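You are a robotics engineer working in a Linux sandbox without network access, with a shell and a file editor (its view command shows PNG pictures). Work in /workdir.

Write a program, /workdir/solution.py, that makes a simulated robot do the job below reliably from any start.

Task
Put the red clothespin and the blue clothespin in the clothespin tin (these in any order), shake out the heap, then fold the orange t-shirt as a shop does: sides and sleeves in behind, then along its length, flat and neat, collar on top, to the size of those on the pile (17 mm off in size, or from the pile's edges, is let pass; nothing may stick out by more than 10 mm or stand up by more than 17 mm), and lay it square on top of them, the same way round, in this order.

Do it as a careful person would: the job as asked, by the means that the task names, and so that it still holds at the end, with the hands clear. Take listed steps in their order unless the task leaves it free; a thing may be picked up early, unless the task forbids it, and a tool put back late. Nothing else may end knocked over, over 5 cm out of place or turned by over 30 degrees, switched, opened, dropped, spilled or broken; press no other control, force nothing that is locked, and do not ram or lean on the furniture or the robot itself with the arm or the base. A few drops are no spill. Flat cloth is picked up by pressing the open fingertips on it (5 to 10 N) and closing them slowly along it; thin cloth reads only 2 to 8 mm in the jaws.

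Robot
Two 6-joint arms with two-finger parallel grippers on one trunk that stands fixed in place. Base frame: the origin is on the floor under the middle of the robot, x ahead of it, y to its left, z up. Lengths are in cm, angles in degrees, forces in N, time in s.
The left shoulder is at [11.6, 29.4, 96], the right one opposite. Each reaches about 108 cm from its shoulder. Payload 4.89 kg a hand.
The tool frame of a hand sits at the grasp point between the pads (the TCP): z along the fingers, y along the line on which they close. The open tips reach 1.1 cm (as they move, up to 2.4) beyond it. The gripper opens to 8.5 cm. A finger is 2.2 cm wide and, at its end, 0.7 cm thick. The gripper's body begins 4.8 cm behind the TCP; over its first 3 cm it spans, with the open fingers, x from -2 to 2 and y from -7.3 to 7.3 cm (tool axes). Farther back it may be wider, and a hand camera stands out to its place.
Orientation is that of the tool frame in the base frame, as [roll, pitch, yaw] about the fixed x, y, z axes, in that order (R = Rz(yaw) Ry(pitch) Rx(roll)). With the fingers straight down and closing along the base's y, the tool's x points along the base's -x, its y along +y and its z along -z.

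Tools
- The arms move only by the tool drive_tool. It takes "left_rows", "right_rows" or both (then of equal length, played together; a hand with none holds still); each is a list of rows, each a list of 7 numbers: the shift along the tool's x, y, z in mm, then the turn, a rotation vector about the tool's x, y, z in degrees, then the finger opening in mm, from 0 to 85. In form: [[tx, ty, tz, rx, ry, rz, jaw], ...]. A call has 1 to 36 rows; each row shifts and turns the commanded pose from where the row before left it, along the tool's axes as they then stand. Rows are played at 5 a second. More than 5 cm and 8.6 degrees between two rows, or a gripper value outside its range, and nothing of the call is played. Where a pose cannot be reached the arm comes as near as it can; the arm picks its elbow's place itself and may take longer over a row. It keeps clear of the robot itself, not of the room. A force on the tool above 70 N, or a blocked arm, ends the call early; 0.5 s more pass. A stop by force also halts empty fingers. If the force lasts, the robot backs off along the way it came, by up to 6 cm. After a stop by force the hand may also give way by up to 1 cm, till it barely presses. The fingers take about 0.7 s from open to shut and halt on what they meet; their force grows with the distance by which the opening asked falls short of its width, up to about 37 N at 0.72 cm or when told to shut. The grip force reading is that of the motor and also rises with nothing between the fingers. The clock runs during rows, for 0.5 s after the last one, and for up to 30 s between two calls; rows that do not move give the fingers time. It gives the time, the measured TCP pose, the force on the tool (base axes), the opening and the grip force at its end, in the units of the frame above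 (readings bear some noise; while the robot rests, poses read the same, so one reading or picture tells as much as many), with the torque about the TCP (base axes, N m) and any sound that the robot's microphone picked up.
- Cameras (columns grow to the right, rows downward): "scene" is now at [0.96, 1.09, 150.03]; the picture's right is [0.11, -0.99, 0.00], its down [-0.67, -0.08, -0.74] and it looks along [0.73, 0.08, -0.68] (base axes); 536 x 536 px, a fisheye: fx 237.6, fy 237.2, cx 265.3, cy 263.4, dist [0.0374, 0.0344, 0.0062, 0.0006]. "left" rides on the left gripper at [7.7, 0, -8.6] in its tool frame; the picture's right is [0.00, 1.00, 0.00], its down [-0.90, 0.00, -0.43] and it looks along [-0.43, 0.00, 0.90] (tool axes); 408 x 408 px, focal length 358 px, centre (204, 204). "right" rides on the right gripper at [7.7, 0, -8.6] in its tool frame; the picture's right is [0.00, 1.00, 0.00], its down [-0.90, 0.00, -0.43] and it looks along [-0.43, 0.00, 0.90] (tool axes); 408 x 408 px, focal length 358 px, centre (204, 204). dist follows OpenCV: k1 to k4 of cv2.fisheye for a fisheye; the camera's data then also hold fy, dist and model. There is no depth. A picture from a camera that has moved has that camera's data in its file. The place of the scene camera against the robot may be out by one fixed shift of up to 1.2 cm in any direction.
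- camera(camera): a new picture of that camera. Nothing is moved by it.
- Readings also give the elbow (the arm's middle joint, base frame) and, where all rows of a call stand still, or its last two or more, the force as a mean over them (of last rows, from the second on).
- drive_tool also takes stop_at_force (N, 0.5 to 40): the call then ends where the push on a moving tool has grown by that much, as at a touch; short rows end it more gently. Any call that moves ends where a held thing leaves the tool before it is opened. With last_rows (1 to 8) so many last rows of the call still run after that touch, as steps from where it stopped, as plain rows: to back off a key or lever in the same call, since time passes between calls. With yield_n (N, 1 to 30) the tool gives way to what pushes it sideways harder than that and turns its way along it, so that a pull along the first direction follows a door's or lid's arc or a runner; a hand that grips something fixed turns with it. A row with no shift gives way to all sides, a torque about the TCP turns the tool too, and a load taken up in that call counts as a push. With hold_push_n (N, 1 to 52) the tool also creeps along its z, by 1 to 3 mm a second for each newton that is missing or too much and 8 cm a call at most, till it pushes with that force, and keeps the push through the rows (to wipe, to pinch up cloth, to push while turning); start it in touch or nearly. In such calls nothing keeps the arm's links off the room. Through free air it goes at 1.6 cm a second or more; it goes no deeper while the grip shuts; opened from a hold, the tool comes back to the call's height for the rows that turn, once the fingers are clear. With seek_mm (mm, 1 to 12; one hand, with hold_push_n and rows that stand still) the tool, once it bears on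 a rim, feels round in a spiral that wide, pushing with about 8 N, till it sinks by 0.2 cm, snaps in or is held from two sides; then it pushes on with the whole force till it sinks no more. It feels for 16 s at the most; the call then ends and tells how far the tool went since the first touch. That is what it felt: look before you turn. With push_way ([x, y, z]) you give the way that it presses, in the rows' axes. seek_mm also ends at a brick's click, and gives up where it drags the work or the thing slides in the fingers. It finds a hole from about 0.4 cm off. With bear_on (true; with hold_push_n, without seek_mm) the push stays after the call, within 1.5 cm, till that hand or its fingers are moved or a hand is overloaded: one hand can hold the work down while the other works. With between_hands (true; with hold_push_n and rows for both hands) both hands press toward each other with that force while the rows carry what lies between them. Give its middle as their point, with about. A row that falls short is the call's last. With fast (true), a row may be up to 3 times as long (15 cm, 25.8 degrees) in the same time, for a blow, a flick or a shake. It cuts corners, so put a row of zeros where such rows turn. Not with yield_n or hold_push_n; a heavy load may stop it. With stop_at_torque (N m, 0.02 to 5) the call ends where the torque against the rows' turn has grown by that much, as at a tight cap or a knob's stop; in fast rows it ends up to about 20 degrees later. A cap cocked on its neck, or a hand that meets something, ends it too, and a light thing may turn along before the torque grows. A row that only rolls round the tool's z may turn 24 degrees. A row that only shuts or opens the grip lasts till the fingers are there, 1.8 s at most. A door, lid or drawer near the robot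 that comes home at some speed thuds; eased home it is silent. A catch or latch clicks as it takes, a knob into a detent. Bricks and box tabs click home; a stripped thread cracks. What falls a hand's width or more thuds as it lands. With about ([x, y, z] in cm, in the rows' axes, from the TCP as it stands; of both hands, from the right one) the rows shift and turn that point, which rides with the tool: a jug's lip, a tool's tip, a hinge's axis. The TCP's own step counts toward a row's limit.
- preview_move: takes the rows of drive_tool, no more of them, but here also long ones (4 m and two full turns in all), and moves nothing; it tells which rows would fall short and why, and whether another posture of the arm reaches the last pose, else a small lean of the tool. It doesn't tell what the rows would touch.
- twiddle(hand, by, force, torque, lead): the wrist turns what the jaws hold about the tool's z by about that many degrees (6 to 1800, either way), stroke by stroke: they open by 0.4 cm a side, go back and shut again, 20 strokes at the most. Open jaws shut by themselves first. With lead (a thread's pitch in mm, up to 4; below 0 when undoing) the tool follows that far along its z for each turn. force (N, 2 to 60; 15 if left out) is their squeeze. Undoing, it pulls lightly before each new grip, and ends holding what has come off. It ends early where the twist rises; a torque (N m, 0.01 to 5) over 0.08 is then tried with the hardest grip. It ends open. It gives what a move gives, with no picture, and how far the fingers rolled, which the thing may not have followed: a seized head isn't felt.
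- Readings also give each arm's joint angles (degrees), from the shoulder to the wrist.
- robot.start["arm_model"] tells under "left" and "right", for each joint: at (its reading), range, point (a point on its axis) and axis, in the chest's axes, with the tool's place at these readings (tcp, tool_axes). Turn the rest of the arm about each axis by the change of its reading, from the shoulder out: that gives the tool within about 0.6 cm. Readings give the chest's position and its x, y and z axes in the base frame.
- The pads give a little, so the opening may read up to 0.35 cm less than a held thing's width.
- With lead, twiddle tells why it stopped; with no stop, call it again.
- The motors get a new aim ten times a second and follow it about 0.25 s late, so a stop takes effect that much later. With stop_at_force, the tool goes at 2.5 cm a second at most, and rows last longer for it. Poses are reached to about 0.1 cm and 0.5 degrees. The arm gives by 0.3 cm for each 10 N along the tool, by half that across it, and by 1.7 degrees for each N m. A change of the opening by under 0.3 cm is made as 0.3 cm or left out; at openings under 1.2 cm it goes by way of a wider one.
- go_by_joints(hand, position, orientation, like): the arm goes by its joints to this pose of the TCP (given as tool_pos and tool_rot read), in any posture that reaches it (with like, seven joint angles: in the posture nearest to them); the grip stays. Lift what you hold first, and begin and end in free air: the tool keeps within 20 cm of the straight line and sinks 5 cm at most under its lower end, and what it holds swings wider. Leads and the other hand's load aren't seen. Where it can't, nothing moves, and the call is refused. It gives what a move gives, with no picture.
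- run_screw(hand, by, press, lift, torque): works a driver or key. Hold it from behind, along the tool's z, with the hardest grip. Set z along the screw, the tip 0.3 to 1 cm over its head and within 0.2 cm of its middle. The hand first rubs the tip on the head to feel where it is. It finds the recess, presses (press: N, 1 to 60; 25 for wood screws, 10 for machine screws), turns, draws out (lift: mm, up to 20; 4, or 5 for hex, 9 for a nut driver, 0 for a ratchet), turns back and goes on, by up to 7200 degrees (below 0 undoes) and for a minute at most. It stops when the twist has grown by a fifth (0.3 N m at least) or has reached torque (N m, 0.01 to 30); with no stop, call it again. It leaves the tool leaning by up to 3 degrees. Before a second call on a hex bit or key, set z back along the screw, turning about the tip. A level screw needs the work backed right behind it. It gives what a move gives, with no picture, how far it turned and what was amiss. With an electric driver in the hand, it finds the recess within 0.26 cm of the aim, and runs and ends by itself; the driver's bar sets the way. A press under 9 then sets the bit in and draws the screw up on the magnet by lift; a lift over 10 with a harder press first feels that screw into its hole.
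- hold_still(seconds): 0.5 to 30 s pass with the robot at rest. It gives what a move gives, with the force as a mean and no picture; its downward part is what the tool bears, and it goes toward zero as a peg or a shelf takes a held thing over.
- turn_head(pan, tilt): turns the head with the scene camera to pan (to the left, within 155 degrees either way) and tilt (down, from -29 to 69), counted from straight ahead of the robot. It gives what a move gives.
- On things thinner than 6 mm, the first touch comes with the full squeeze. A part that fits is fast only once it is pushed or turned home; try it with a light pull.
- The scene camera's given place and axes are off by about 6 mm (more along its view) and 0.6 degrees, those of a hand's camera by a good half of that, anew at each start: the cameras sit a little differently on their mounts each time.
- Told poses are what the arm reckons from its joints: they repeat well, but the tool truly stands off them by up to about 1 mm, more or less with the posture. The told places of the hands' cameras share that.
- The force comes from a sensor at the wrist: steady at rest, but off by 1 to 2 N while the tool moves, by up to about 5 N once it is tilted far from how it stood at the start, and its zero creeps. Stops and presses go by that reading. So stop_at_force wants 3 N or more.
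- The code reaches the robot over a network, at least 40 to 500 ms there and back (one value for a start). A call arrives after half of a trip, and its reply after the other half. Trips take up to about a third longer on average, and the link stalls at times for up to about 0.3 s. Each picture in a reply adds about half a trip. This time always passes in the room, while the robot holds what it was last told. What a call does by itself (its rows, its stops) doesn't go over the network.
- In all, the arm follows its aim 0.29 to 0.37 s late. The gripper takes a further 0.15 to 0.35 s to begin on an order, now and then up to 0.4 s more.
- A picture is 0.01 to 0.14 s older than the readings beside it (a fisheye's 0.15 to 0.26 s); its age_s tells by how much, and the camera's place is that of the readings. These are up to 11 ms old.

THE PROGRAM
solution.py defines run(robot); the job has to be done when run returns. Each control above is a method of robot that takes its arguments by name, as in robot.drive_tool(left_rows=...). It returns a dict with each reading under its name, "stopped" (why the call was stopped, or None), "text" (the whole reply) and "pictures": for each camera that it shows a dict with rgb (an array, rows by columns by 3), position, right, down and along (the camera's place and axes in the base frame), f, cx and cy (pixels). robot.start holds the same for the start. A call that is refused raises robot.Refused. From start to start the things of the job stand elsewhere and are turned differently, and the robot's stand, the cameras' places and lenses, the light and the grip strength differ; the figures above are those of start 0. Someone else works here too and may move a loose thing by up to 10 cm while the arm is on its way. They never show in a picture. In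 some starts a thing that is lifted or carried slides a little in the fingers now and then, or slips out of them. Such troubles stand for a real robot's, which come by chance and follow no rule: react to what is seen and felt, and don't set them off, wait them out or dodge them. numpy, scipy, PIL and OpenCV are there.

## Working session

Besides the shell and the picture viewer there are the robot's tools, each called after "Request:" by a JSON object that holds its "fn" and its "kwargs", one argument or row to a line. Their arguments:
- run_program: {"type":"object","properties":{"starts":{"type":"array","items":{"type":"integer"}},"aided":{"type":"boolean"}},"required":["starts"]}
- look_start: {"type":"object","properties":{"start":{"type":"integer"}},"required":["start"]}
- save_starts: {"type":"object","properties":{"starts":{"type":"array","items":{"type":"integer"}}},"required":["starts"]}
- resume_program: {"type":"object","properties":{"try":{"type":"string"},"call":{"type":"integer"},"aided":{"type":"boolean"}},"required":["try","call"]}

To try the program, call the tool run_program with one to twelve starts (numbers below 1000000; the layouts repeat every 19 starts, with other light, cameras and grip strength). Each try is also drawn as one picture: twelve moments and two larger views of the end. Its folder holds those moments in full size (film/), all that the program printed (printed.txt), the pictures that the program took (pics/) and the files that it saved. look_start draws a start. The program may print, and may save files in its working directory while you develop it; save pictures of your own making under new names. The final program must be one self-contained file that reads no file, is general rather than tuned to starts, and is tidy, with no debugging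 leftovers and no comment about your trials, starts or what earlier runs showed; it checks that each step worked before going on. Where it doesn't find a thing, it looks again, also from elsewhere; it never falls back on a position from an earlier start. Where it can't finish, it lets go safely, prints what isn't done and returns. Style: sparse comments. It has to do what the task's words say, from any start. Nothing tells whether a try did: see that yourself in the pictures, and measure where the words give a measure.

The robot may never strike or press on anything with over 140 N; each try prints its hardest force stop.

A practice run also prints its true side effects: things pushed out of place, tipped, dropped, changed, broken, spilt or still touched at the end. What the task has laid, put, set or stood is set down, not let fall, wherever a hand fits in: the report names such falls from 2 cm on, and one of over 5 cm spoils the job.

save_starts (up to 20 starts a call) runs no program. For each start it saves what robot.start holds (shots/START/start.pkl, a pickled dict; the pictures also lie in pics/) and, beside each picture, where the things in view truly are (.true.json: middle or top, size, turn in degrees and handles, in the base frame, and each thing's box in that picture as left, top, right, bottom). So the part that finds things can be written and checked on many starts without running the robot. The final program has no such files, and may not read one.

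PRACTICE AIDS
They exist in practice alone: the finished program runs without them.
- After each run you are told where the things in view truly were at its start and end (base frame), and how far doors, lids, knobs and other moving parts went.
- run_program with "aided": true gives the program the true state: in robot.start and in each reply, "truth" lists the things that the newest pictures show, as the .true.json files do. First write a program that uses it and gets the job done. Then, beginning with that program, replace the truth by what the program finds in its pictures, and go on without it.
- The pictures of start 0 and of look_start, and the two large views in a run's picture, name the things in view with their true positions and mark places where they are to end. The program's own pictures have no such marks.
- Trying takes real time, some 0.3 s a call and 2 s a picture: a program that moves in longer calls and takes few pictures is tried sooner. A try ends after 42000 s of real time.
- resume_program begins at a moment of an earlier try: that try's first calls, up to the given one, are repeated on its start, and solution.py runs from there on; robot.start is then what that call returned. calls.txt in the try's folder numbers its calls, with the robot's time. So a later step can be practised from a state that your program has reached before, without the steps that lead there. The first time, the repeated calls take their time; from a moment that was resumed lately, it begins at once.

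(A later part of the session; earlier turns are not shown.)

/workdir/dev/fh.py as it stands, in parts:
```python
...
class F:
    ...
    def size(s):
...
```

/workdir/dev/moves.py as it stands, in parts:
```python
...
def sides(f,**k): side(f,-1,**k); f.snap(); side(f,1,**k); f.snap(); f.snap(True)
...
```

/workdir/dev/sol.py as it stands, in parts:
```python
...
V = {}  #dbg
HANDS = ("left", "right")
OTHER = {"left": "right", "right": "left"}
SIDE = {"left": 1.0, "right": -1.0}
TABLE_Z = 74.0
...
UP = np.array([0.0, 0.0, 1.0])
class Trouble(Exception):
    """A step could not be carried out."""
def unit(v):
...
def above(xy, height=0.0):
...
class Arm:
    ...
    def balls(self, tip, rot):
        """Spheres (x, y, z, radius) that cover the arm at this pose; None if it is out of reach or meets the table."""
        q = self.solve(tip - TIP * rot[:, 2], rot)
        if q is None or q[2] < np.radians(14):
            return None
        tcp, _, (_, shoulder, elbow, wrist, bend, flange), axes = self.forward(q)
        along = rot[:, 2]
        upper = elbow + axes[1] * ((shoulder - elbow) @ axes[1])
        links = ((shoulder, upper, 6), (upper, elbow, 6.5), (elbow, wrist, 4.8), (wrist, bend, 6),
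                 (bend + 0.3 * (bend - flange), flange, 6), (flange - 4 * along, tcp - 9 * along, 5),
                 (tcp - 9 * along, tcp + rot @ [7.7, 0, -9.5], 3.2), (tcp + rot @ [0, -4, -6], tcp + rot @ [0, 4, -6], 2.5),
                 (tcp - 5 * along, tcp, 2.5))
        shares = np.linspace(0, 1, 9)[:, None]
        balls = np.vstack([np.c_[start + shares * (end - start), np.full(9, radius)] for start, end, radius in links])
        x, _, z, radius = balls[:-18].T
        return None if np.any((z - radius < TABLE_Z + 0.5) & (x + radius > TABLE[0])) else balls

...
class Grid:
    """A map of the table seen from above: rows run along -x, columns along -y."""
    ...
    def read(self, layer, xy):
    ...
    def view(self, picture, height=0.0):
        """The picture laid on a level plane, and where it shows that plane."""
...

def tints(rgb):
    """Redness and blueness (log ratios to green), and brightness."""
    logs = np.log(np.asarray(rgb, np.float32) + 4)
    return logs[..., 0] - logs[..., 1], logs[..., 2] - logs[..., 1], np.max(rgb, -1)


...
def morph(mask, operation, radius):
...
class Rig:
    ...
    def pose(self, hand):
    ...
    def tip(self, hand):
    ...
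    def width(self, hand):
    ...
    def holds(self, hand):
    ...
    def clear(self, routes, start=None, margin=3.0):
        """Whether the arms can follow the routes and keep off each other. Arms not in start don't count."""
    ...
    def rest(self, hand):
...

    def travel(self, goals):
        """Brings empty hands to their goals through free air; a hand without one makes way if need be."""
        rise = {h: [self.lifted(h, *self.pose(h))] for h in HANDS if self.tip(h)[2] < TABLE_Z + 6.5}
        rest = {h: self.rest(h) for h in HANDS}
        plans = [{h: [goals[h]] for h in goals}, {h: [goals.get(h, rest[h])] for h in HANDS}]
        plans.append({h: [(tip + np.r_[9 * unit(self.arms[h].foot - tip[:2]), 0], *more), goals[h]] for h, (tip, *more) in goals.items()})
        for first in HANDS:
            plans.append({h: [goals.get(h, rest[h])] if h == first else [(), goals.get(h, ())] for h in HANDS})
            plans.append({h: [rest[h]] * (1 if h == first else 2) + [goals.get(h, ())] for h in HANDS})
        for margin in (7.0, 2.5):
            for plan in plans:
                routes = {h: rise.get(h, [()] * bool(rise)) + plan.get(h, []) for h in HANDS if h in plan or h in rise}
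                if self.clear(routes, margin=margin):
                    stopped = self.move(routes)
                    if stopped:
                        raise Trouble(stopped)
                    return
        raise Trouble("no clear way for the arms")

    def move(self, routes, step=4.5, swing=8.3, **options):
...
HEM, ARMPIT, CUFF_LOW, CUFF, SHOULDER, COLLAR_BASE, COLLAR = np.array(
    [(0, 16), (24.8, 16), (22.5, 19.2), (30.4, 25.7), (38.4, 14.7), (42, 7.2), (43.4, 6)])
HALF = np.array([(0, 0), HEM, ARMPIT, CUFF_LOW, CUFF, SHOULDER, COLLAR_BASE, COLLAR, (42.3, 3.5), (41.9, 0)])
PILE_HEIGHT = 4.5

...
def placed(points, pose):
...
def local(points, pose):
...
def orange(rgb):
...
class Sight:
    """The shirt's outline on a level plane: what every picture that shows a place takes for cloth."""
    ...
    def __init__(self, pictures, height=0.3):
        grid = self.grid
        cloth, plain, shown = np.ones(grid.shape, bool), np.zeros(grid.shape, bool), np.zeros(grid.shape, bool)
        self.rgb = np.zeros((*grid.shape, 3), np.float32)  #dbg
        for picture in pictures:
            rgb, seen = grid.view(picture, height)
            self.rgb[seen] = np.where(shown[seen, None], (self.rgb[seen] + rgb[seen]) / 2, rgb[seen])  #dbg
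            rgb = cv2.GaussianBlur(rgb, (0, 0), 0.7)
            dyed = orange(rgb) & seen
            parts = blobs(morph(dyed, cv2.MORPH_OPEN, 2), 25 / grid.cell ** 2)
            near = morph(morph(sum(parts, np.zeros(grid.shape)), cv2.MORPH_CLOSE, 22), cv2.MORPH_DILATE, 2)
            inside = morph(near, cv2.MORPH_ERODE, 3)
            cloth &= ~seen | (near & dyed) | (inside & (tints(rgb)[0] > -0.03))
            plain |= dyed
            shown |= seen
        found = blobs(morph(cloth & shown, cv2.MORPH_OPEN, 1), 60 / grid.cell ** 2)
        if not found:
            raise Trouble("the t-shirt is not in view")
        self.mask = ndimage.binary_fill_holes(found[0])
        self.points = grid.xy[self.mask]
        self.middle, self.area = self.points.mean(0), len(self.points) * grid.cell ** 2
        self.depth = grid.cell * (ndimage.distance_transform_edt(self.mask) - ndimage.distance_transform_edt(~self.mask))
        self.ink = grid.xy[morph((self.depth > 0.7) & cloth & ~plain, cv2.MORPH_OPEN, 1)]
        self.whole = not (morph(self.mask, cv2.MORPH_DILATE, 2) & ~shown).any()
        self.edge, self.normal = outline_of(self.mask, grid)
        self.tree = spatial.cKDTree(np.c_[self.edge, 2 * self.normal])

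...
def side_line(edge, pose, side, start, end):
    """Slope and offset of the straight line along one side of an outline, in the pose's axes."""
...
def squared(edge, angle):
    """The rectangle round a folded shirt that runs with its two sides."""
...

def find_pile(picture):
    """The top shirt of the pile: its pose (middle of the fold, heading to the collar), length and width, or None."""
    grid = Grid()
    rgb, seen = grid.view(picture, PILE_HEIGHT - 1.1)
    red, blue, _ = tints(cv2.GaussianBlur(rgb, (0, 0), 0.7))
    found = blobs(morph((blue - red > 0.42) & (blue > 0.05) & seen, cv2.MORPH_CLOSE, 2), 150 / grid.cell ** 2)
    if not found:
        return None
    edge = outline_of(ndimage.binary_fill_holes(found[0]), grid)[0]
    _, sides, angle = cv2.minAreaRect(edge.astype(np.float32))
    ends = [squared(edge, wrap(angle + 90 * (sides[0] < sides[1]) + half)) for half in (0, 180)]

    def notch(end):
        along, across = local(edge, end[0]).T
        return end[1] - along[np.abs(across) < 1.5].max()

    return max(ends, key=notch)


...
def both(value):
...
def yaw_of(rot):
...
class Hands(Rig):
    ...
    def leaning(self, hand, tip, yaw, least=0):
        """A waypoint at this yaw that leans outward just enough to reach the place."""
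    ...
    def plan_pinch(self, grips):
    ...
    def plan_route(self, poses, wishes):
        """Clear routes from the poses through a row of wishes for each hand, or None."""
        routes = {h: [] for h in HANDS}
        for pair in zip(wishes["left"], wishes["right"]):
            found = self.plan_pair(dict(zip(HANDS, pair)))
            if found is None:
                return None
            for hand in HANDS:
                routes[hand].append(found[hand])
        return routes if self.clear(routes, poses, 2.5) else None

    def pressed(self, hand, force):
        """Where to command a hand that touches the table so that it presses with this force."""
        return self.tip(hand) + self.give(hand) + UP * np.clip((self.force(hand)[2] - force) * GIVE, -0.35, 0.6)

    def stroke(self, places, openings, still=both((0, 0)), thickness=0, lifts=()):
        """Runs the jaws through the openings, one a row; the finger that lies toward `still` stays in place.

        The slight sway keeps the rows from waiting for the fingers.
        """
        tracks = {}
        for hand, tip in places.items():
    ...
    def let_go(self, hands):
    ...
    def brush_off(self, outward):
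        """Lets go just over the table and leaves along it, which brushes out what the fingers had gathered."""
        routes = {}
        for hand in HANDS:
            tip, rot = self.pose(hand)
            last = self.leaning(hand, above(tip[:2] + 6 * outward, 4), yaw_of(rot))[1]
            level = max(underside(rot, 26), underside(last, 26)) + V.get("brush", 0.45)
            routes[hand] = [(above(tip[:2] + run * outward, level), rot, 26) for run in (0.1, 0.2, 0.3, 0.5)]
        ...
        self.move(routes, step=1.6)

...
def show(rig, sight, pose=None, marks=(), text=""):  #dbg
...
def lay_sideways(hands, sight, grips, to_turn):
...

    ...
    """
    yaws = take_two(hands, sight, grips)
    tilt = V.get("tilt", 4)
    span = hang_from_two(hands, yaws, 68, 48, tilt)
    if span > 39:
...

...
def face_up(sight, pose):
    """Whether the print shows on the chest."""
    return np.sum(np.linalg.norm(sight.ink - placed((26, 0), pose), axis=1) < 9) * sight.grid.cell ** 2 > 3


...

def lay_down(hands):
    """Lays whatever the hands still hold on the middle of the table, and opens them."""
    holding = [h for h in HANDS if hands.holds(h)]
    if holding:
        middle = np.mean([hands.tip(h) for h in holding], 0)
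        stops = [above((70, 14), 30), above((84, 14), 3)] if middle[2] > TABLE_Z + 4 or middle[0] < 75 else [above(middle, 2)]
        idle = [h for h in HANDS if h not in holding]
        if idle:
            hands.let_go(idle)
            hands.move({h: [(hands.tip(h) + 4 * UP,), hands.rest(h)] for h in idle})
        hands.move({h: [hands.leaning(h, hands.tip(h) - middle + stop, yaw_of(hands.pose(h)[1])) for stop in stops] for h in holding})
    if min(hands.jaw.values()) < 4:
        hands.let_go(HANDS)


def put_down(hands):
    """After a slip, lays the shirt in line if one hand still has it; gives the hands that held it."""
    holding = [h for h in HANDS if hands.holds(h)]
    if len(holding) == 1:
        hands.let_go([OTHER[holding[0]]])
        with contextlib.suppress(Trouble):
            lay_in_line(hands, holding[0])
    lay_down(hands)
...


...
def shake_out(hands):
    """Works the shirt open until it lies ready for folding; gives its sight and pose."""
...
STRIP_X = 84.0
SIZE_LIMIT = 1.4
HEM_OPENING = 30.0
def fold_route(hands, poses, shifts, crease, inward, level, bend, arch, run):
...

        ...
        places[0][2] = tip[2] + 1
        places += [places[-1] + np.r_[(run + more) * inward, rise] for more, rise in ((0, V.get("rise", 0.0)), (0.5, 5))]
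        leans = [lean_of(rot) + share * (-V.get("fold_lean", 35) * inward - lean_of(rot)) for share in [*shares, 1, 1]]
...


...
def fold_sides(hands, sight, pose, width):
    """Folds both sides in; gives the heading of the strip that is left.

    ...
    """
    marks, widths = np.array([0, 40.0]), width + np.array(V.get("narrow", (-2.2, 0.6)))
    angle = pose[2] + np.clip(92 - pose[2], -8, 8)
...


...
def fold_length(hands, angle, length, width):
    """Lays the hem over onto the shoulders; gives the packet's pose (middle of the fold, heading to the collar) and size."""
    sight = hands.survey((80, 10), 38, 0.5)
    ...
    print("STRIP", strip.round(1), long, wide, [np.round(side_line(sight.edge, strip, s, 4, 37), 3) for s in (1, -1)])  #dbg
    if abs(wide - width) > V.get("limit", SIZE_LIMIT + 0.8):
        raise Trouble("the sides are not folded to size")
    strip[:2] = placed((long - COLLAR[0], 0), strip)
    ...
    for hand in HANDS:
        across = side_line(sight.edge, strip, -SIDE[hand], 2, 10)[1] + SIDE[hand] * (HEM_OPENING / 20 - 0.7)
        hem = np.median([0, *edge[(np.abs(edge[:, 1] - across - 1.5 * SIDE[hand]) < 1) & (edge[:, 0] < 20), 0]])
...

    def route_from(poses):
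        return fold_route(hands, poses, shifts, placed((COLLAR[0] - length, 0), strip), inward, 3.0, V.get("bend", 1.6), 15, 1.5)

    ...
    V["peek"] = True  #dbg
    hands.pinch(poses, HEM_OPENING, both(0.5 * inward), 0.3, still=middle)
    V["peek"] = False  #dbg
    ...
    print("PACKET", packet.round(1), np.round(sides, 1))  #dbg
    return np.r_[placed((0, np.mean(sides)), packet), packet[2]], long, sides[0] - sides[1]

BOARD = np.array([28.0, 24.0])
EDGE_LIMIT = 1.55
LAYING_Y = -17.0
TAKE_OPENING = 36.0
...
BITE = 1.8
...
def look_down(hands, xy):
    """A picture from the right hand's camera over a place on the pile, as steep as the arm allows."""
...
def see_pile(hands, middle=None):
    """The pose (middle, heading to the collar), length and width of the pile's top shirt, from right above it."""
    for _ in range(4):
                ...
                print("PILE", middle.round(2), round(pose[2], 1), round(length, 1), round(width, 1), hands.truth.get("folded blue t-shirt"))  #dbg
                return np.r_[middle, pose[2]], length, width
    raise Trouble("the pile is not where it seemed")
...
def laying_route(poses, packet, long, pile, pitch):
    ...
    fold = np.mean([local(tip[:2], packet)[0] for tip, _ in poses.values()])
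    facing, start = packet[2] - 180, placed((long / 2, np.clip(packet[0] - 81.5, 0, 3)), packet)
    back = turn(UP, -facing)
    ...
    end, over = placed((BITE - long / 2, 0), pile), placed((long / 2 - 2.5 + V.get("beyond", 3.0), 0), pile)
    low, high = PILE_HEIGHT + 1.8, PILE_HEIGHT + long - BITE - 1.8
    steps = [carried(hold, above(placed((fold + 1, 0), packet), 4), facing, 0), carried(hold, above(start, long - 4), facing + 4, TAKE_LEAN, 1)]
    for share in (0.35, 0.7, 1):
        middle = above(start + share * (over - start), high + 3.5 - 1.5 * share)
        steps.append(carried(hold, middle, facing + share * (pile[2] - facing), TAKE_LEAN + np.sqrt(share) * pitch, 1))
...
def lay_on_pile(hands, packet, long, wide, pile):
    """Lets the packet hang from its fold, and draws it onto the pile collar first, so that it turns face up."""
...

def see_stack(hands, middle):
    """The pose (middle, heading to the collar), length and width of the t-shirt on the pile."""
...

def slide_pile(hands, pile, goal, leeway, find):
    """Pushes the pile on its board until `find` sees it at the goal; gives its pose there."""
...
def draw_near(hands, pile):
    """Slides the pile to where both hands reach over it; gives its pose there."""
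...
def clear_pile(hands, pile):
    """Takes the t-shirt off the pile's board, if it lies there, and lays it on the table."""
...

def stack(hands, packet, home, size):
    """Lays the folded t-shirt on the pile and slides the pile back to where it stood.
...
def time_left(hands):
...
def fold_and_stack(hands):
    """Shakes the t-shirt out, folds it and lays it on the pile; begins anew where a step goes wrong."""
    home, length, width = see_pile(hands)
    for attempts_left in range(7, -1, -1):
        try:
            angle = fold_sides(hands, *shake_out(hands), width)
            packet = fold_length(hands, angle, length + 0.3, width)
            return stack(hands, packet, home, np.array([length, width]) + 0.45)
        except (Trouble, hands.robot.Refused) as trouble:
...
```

View /tmp/o.png

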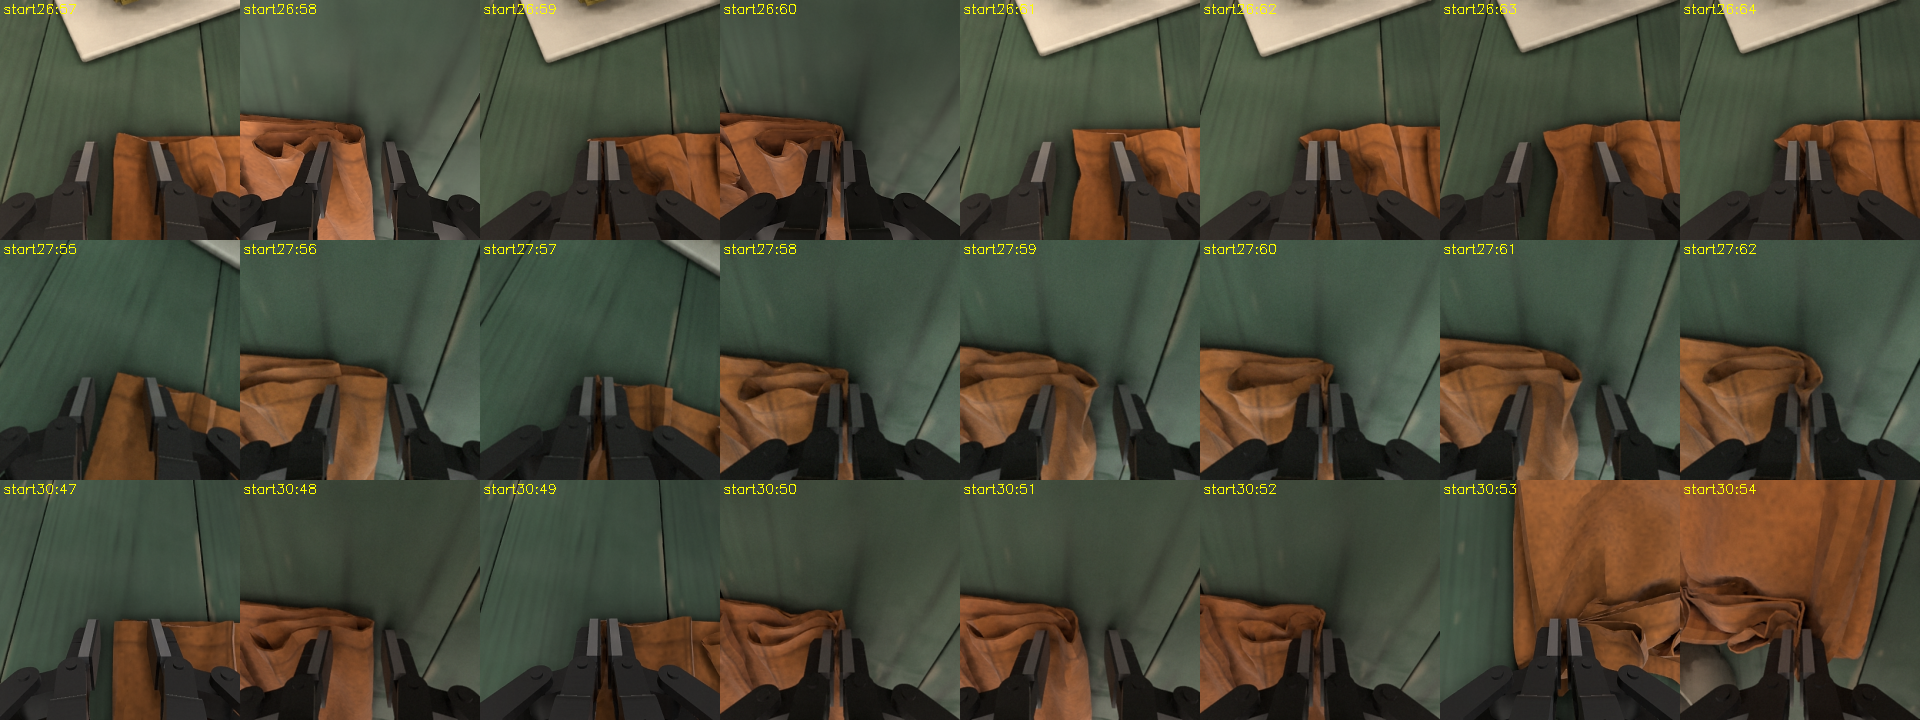

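```bash
cd /workdir/dev; python3 - <<'E'
import re
def sub(f,a,b,n=1):
    s=open('src/'+f).read(); assert s.count(a)>=1,(f,a); open('src/'+f,'w').write(s.replace(a,b))
# core: elbow housing, travel that tries again
sub('00_core.py','''links = ((shoulder, upper, 6), (upper, elbow, 6.5), (elbow, wrist, 4.8)''','''links = ((shoulder, upper, 6), (upper, elbow, 9), (elbow, wrist, 4.8)''')
sub('00_core.py','''    def travel(self, goals):
        """Brings empty hands to their goals through free air; a hand without one makes way if need be."""
''','''    def way_to(self, goals):
        """Routes through free air to the hands' goals; a hand without one makes way if need be."""
''')
sub('00_core.py','''                    stopped = self.move(routes)
                    if stopped:
                        raise Trouble(stopped)
                    return
        raise Trouble("no clear way for the arms")
''','''                    return routes
        raise Trouble("no clear way for the arms")

    def travel(self, goals):
        """Brings the hands to their goals; arms that got in each other's way draw apart and set out again."""
        stopped = self.move(self.way_to(goals))
        if stopped and "other arm" in self.now["text"]:
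            self.move({h: [(self.tip(h) + np.r_[7 * unit(self.arms[h].foot - self.tip(h)[:2] + (0, 80 * SIDE[h])), 2],)] for h in HANDS}, step=2)
            stopped = self.move(self.way_to(goals), step=3)
        if stopped:
            raise Trouble(stopped)
''')
sub('00_core.py','''def tints(rgb):''','''def blurred(layer, radius):
    return cv2.GaussianBlur(layer, (0, 0), radius)


def tints(rgb):''')
sub('20_sight.py','cv2.GaussianBlur(rgb, (0, 0), 0.7)','blurred(rgb, 0.7)')
sub('20_sight.py','''def find_pile(picture):''','''def hump(pictures, sight, levels):
    """How far the cloth's highest part stands over the rest, by the level at which two pictures of its grain agree."""
    grid, scores = Grid(np.repeat(sight.middle, 2) + (-14, 14, -14, 14), 0.14), []
    for level in levels:
        greys = [np.log(grid.view(picture, level)[0].sum(-1) + 10) for picture in pictures]
        grains = [blurred(grey, 0.8) - blurred(grey, 3) for grey in greys]
        scores.append(blurred(np.prod([grain / np.sqrt(blurred(grain ** 2, 3) + 1e-5) for grain in grains], 0), 7))
    plain = morph(orange(blurred(grid.view(pictures[0], levels.mean())[0], 1)), cv2.MORPH_ERODE, 7)
    heights = levels[np.argmax(scores, 0)][plain & (sight.grid.read(sight.depth, grid.xy) > 1.8) & (np.max(scores, 0) > 0.4)]
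    print("HUMP", len(heights), len(heights) and (np.percentile(heights, [5, 50, 90, 98, 100]) - 5).round(1))  #dbg
    return np.percentile(heights, 98) - np.median(heights) if len(heights) > 1000 else 0.0


def find_pile(picture):''')
# unfold
sub('30_hands.py','V.get("brush", 0.45)','V.get("brush", 0.3)')
sub('40_unfold.py','V.get("tilt", 4)','V.get("tilt", 8)')
s=open('src/40_unfold.py').read()
a=s.index('def lay_down(hands):'); b=s.index('def put_down(hands):')
s=s[:a]+'''def lay_down(hands):
    """Lays whatever the hands still hold on the middle of the table, and opens them."""
    def routes(holding):
        middle = np.mean([hands.tip(h) for h in holding], 0)
        stops = [above((70, 14), 30), above((84, 14), 3)] if middle[2] > TABLE_Z + 4 or middle[0] < 75 else [above(middle, 2)]
        return {h: [hands.leaning(h, hands.tip(h) - middle + stop, yaw_of(hands.pose(h)[1])) for stop in stops] for h in holding}

    holding = [h for h in HANDS if hands.holds(h)]
    if len(holding) == 2 and not hands.clear(routes(holding), margin=5):
        holding = ["left"]
    if len(holding) == 1:
        idle = OTHER[holding[0]]
        hands.let_go([idle])
        with contextlib.suppress(Trouble):
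            hands.travel({idle: hands.rest(idle)})
    if holding:
        hands.move(routes(holding))
    if min(hands.jaw.values()) < 4:
        hands.let_go(HANDS)


'''+s[b:]
open('src/40_unfold.py','w').write(s)
# folds
sub('50_fold.py','V.get("rise", 0.0)','V.get("rise", -0.4)')
sub('50_fold.py','(-2.2, 0.6)','(-3.3, -1.1)')
sub('50_fold.py','SIZE_LIMIT = 1.4','SIZE_LIMIT = 1.55')
sub('50_fold.py','(HEM_OPENING / 20 - 0.7)','(HEM_OPENING / 20 - 0.5)')
sub('50_fold.py','both(0.5 * inward), 0.3, still=middle','both(0.5 * inward), 0.22, still=middle')
sub('50_fold.py','V.get("bend", 1.6)','V.get("bend", 6.4)')
sub('50_fold.py','''if abs(wide - width) > V.get("limit", SIZE_LIMIT + 0.8):''','''if abs(wide - width) > V.get("limit", SIZE_LIMIT + 0.4):''')
sub('50_fold.py','''V.get("limit", SIZE_LIMIT + 0.8):
        raise Trouble("the t-shirt is not folded''','''V.get("limit", SIZE_LIMIT + 1):
        raise Trouble("the t-shirt is not folded''')
sub('50_fold.py','''gives the packet's pose (middle of the fold, heading to the collar) and size."""''','''gives the packet's pose (middle of the fold, heading to the collar) and width."""''')
sub('50_fold.py','packet[2]], long, sides[0] - sides[1]','packet[2]], sides[0] - sides[1]')
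sub('70_run.py','''    home, length, width = see_pile(hands)
''','''    home, size = see_pile(hands)
''')
sub('70_run.py','''            angle = fold_sides(hands, *shake_out(hands), width)
            packet = fold_length(hands, angle, length + 0.3, width)
            return stack(hands, packet, home, np.array([length, width]) + 0.45)''','''            angle = fold_sides(hands, *shake_out(hands), size[1])
            return stack(hands, *fold_length(hands, angle, *(size - SAG)), home, size)''')
# stack
sub('60_stack.py','EDGE_LIMIT = 1.55\n','''EDGE_LIMIT = 1.6
ROUNDING = 0.7  # the pile's round edges make it look this much smaller
SAG = np.array([1.6, 0.5])  # a packet grows by this much when it is hung from its fold
''')
sub('60_stack.py','''(middle, heading to the collar), length and width of the pile's top shirt''','''(middle, heading to the collar) and size of the pile's top shirt''')
sub('60_stack.py','return np.r_[middle, pose[2]], length, width','return np.r_[middle, pose[2]], np.array([length, width]) + ROUNDING')
sub('60_stack.py','placed((long / 2, np.clip(packet[0] - 81.5, 0, 3)), packet)','placed((long / 2 - 4, np.clip(packet[0] - 81.5, 0, 3)), packet)')
sub('60_stack.py','above(start, long - 4)','above(start, long - 5)')
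sub('60_stack.py','high + 3.5 - 1.5 * share','high + V.get("swing", 4.4)')
sub('60_stack.py','PILE_HEIGHT + long - BITE - 1.8','PILE_HEIGHT + long - BITE - V.get("sink", 1.5)')
s=open('src/60_stack.py').read()
a=s.index('def see_stack('); b=s.index('def slide_pile(')
s=s[:a]+'''def pat_flat(hands, pile):
    """Presses the t-shirt down gently with open fingers, from the collar to the fold."""
    plans = [hands.plan_pinch({"right": (placed((along, 0), pile), pile[2] + 90)}) for along in (6.5, 1, -5)]
    poses = [plan["right"] for plan in plans if plan]
    route = [(tip + (PILE_HEIGHT + z) * UP, rot, 80) for tip, rot in poses for z in (7, 6, 2.5, 1.5, 1.2, 1.2, 6)]
    hands.travel({"right": route[0], "left": hands.rest("left")})
    hands.move({"right": route})


def corners(pose, length, width):
    return placed([(u * length / 2, v * width / 2) for u in (-1, 1) for v in (1, -1)], pose)


class Stack:
    """The t-shirt on the pile, seen from two places."""

    def __init__(self, hands, near):
        self.pictures = [look_down(hands, near[:2] + (0, aside)) for aside in (4, -4)]
        self.sight = Sight(self.pictures, PILE_HEIGHT + 1.8)
        self.fold, *self.size = squared(self.sight.edge, near[2])
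        self.pose = np.r_[placed((self.size[0] / 2, 0), self.fold), self.fold[2]]
        show(hands, self.sight, None, (), "stack %.1f x %.1f" % tuple(self.size))  #dbg

    def sticks_out(self):
        """How far cloth shows beyond the sides, or beyond the collar, whose place is told by the print."""
        along, across = local(self.sight.edge, self.fold).T
        lines = {side: side_line(self.sight.edge, self.fold, side, 2, self.size[0] - 4) for side in (1, -1)}
        collar = np.median(local(self.sight.ink, self.fold)[:, 0]) + COLLAR[0] - PRINT[0]
        return max(along.max() - collar, *(np.max(side * (across - np.polyval(line, along))) for side, line in lines.items()))

    def fault(self, pile, size):
        """What is wrong with it, or None."""
        misses = local(corners(self.pose, *self.size), pile) - corners(np.zeros(3), *size)
        print("STACK", np.round(self.size, 1), size.round(1), local(self.pose[:2], pile).round(1), round(self.pose[2] - pile[2], 1), misses.round(1).tolist(), "out %.1f hump %.1f" % (self.sticks_out(), hump(self.pictures, self.sight, PILE_HEIGHT + np.arange(1, 6, 0.15))), self.truth)  #dbg
        if not face_up(self.sight, np.r_[placed((self.size[0] - COLLAR[0], 0), self.fold), self.fold[2]]):
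            return "the t-shirt does not lie collar up"
        if np.abs(self.size - size).max() > SIZE_LIMIT:
            return "the t-shirt is not folded to size"
        if np.abs(misses).max() > EDGE_LIMIT:
            return "the t-shirt does not lie square on the pile"
        if self.sticks_out() > 1.0 or hump(self.pictures, self.sight, PILE_HEIGHT + np.arange(1, 6, 0.15)) > 1.6:
            return "the t-shirt does not lie flat and neat"
        return None


'''+s[b:]
a=s.index('def stack(hands')
s=s[:a]+'''def stack(hands, packet, wide, home, size):
    """Lays the folded t-shirt on the pile and slides the pile back to where it stood.

    A shirt that does not lie right is taken off again while there is time to fold it anew.
    """
    pile = home = see_pile(hands, home[:2])[0]
    try:
        pile = draw_near(hands, home)
        lay_on_pile(hands, packet, size[0], wide, pile)
        V.get("before", lambda *_: 0)(hands, pile, size)  #dbg
        pat_flat(hands, pile)
        V.get("after", lambda *_: 0)(hands, pile, size)  #dbg
        laid = Stack(hands, pile)
        fault = laid.fault(pile, size)
        if fault and time_left(hands):
            raise Trouble(fault)
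    except (Trouble, hands.robot.Refused):
        with contextlib.suppress(Trouble):
            lay_down(hands)
            clear_pile(hands, pile)
        slide_pile(hands, see_pile(hands, pile[:2])[0], home, 1.2, lambda near: see_pile(hands, near[:2])[0])
        raise

    def beneath(near):
        shirt = Stack(hands, near).pose
        return np.r_[placed(local(pile[:2], laid.pose), shirt), shirt[2] + pile[2] - laid.pose[2]]

    slide_pile(hands, pile, home, 1.2, beneath)
    if fault:
        raise Trouble(fault)
'''
s=s.replace('''        show(hands, self.sight, None, (), "stack''','''        self.truth = hands.truth.get("orange t-shirt")  #dbg
        show(hands, self.sight, None, (), "stack''')
open('src/60_stack.py','w').write(s)
sub('20_sight.py','PILE_HEIGHT = 4.5','PRINT = np.array([26.7, 0.0])\nPILE_HEIGHT = 4.5')
sub('40_unfold.py','placed((26, 0), pose)','placed(PRINT, pose)')
E
cd /workdir; python3 dev/build.py dev/sol.py; cat dev/src/10_pins.py dev/src/05_calib.py; nproc
```

```text
PINS = ("blue", "red")
PIN_HEIGHT = 1.5
TIN_RADIUS, TIN_HEIGHT, TIN_FLOOR = 5.5, 5.0, 0.4


def pin_patches(picture, colour, height):
    """Places on the table of each patch of the clothespin's colour that is wholly in view, with its area."""
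    grid = Grid(cell=0.1 if picture.place[2] < TABLE_Z + 30 else 0.15)
    rgb, seen = grid.view(picture, height + 0.6 * PIN_HEIGHT)
    red, blue, _ = tints(cv2.GaussianBlur(rgb, (0, 0), 1))
    mask = (red > 0.45) & (blue > -0.12 - 0.3 * red) if colour == "red" else (blue > 0.14) & (blue - red > 0.25)
    rim = morph(~seen, cv2.MORPH_DILATE, 2)
    patches = blobs(morph(mask & seen, cv2.MORPH_CLOSE, 0.5 / grid.cell), 2.5 / grid.cell ** 2)
    return [(grid.xy[patch], patch.sum() * grid.cell ** 2) for patch in patches if not (patch & rim).any()]


def find_pin(picture, colour, tin):
    """Middle and heading of the clothespin outside the tin, or None."""
    for points, area in pin_patches(picture, colour, 0):
        middle, sides, _ = cv2.minAreaRect(points.astype(np.float32))
        if area > 5 and 5.5 < max(sides) < 9.5 and min(sides) < 3.6 and np.linalg.norm(middle - tin) > TIN_RADIUS:
            along, mean = np.linalg.eigh(np.cov(points.T))[1][:, 1], points.mean(0)
            return mean + along * ((middle - mean) @ along), heading(along)
    return None


def pins_in(picture, tin):
    """The middles of the clothespins that lie in the tin."""
    middles = [(colour, points.mean(0)) for colour in PINS for points, _ in pin_patches(picture, colour, TIN_FLOOR)]
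    return {colour: middle for colour, middle in middles if np.linalg.norm(middle - tin) < TIN_RADIUS - 1}


def find_tin(picture):
    """Middle of the tin, from the fit of its outline, or None."""
    grid = Grid(cell=0.4)
    red, blue, light = tints(cv2.GaussianBlur(picture.rgb.astype(np.float32), (0, 0), 1))
    ground, seen = grid.view(picture)
    ground_red = tints(ground)[0][seen]
    if ground_red.size < 200:
        return None
    green = np.percentile(ground_red, 20)
    grey = (red > green + 0.16) & (red < green + 0.45) & (blue > -0.5) & (blue < 0.15)
    bare = (red < green + 0.16) & (blue < 0.1)
    vote = (grey.astype(np.float32) - bare) * picture.clear
    ring = np.array([way(a) for a in range(0, 360, 10)])

    def outline(middle, radius):
        points = [above(middle + radius * r, z) for r in ring for z in (0.3, TIN_HEIGHT)]
        hull = cv2.convexHull(np.round(picture.project(points) * 8).astype(np.int32))
        return cv2.fillConvexPoly(np.zeros_like(picture.clear), hull, 1, shift=3) > 0

    def score(middle):
        inside = outline(middle, TIN_RADIUS)
        return vote[inside].sum() - 0.5 * vote[outline(middle, TIN_RADIUS + 0.6) & ~inside].sum()

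    u, v = np.moveaxis(picture.project(np.dstack([grid.xy, np.full(grid.shape, TABLE_Z + TIN_HEIGHT)])).astype(np.float32), -1, 0)
    level = cv2.remap(vote, u, v, cv2.INTER_LINEAR)
    outer = disc(1.45 * TIN_RADIUS / grid.cell).astype(np.float32)
    inner = disc(TIN_RADIUS / grid.cell).astype(np.float32)
    inner = np.pad(inner, (len(outer) - len(inner)) // 2)
    match = cv2.filter2D(level, -1, inner / inner.sum() - (outer - inner) / (outer - inner).sum(), borderType=cv2.BORDER_REPLICATE)
    if match.max() < 0.6:
        return None
    middle = grid.place(np.unravel_index(match.argmax(), match.shape))
    for stride in (1.0, 1.0, 0.5, 0.5, 0.25, 0.12):
        middle = max((middle + stride * np.array([i, j]) for i in (0, -1, 1) for j in (0, -1, 1)), key=score)
    inside = outline(middle, TIN_RADIUS) & (picture.clear > 0)
    return middle if bare[inside].mean() < 0.12 else None


def search(rig, finder, name, hands=HANDS):
    """Looks over the table from one place after another until the finder sees its thing."""
    for hand in hands:
        for x, y, height in ((68, 38, 26), (80, 42, 28), (66, 22, 26), (62, 50, 24), (82, 20, 30)):
            rig.travel({hand: (above((x, y * SIDE[hand]), height), fingers_down(), 85)})
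            found = finder(rig.look(hand))
            if found is not None:
                return found
    raise Trouble(f"the {name} is not in view")


def look_into_tin(rig):
    """The tin's middle and the clothespins that lie in it, seen from close above."""
    for _ in range(3):
        tin = search(rig, find_tin, "clothespin tin")
        hand = "left" if tin[1] > 0 else "right"
        rig.travel({hand: (above(tin, 17), fingers_down(-90 * SIDE[hand]), 85)})
        picture = rig.look(hand)
        tin = find_tin(picture)
        if tin is not None:
            return tin, pins_in(picture, tin)
    raise Trouble("the clothespin tin is not where it seemed")


def pick_pin(rig, hand, colour, tin):
    """Takes the clothespin by its sides, unless it is gone; gives the pose of that grip."""
    pin, around = search(rig, lambda picture: find_pin(picture, colour, tin), colour + " clothespin"), -90 * SIDE[hand]
    for _ in range(3):
        xy, rot = pin[0], fingers_down(around + wrap(pin[1] - around, 180))
        rig.travel({hand: (above(xy, 9), rot, 32)})
        pin = find_pin(rig.look(hand), colour, tin)
        if pin is None:
            return None
        if np.linalg.norm(pin[0] - xy) < 1.5:
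            break
    xy, rot = pin[0], fingers_down(attitude(rot)[2] + wrap(pin[1] - attitude(rot)[2], 180))
    rig.go(hand, above(xy, 5.5), rot)
    if not rig.go(hand, above(xy, 0.35), step=0.5, stop_at_force=8):
        rig.set_jaws([hand], [0, 0])
    rig.go(hand, above(xy, TIN_HEIGHT + 2.5))
    return xy, rot


def put_pin_back(rig, hand, xy, rot):
    rig.move({hand: [(above(xy, 10), rot), (above(xy, 4),)]})
    rig.go(hand, above(xy, 0.4), step=0.4, stop_at_force=4)
    rig.set_jaws([hand], [32])


def set_pin_down(rig, hand, tin, others):
    """Sets the held clothespin down on the tin's floor, beside what lies there; tries anew where it meets the rim."""
    rot = fingers_down(-90 * SIDE[hand])
    beside = np.array([-1.25 if others and np.mean(others, 0)[0] > tin[0] else 1.25, 0])
    for aside in (0, 1, -1, 1.8, -1.8):
        for height in (13, 24):
            rig.go(hand, above(tin + beside, height), rot)
            seen = find_tin(rig.look(hand))
            if seen is not None:
                tin = seen
                break
        place = tin + beside + (0, aside)
        rig.move({hand: [(above(place, 9),), (above(place, TIN_HEIGHT + 1),)]})
        if not rig.holds(hand):
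            break
        rig.go(hand, above(place, TIN_FLOOR + 0.4), step=0.4, stop_at_force=4)
        if rig.tip(hand)[2] < TABLE_Z + TIN_HEIGHT - 1.6:
            rig.set_jaws([hand], [10 * rig.width(hand) + 10])
            break
    rig.go(hand, above(rig.tip(hand), 10), step=2.5)


def stow_pins(rig):
    for _ in range(9):
        tin, inside = look_into_tin(rig)
        print("TIN", tin, inside)  #dbg
        missing = [colour for colour in PINS if colour not in inside]
        if not missing:
            return
        hand = "left" if tin[1] > 0 else "right"
        origin = pick_pin(rig, hand, missing[0], tin)
        if rig.holds(hand):
            set_pin_down(rig, hand, tin, list(inside.values()))
        if rig.holds(hand):
            put_pin_back(rig, hand, *origin)
    raise Trouble(f"the {missing[0]} clothespin is not in the tin")


def table_matches(first, second):
    """Pixels of the same spots of the table's grain in two pictures."""
    grid = Grid(cell=0.1)
    maps, bare = [], np.ones(grid.shape, bool)
    for picture in (first, second):
        rgb, seen = grid.view(picture)
        red, blue, _ = tints(cv2.blur(rgb, (5, 5)))
        if not seen.any():
            return np.zeros((2, 0, 2))
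        bare &= seen & morph(np.hypot(red - np.median(red[seen]), blue - np.median(blue[seen])) < 0.1, cv2.MORPH_CLOSE, 4)
        logs = np.log(rgb.mean(-1) + 4)
        maps.append(cv2.GaussianBlur(logs, (0, 0), 1.2) - cv2.GaussianBlur(logs, (0, 0), 6))
    half, search = 20, 18
    usable = ndimage.minimum_filter(bare, 2 * half + 17, mode="constant")
    spots = []
    for r, c in np.argwhere(usable[::15, ::15]) * 15:
        far = half + search
        window = maps[1][max(r - far, 0):r + far + 1, max(c - far, 0):c + far + 1]
        if window.shape != (2 * far + 1,) * 2:
            continue
        score = cv2.matchTemplate(window, maps[0][r - half:r + half + 1, c - half:c + half + 1], cv2.TM_CCOEFF_NORMED)
        i, j = np.unravel_index(score.argmax(), score.shape)
        if score[i, j] > 0.7 and 0 < i < 2 * search and 0 < j < 2 * search:
            fine = [(a - b) / (2 * (a + b - 2 * top) - 1e-9) for a, top, b in (score[i - 1:i + 2, j], score[i, j - 1:j + 2])]
            moved = np.array([r + i - search, c + j - search]) + fine
            spots.append((first.project(above(grid.place((r, c)))), second.project(above(grid.place(moved)))))
    return np.array(spots).reshape(-1, 2, 2).swapaxes(0, 1)


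def mount_error(pictures):
    """How a hand camera sits on its mount, from pictures of the table taken at several poses."""
    pairs = [(a, b, *table_matches(a, b)) for a, b in itertools.combinations(pictures, 2)]
    usual = np.array([0.35, 0.35, 0.5, 0.006, 0.006, 0.006])

    def misses(error):
        apart = [remounted(a, error).on_plane(here) - remounted(b, error).on_plane(there) for a, b, here, there in pairs]
        return np.r_[np.vstack(apart).ravel() / 0.04, error / usual]

    fit = optimize.least_squares(misses, np.zeros(6), x_scale=usual, loss="soft_l1")
    print("calib", [len(p[2]) for p in pairs], (fit.x / usual).round(2), np.median(np.abs(fit.fun)) * 0.04)  #dbg
    return fit.x


def calibrate(rig):
    pictures = {h: [] for h in HANDS}
    for x, height, yaw in ((72, 26, 0), (68, 14, -75), (68, 14, 75), (68, 7, 0)):
        rig.travel({h: (above((x, 8 + 20 * SIDE[h]), height), fingers_down(yaw), 85) for h in HANDS})
        for hand in HANDS:
            pictures[hand].append(rig.look(hand))
    rig.mount = {h: mount_error(pictures[h]) for h in HANDS}
2
```

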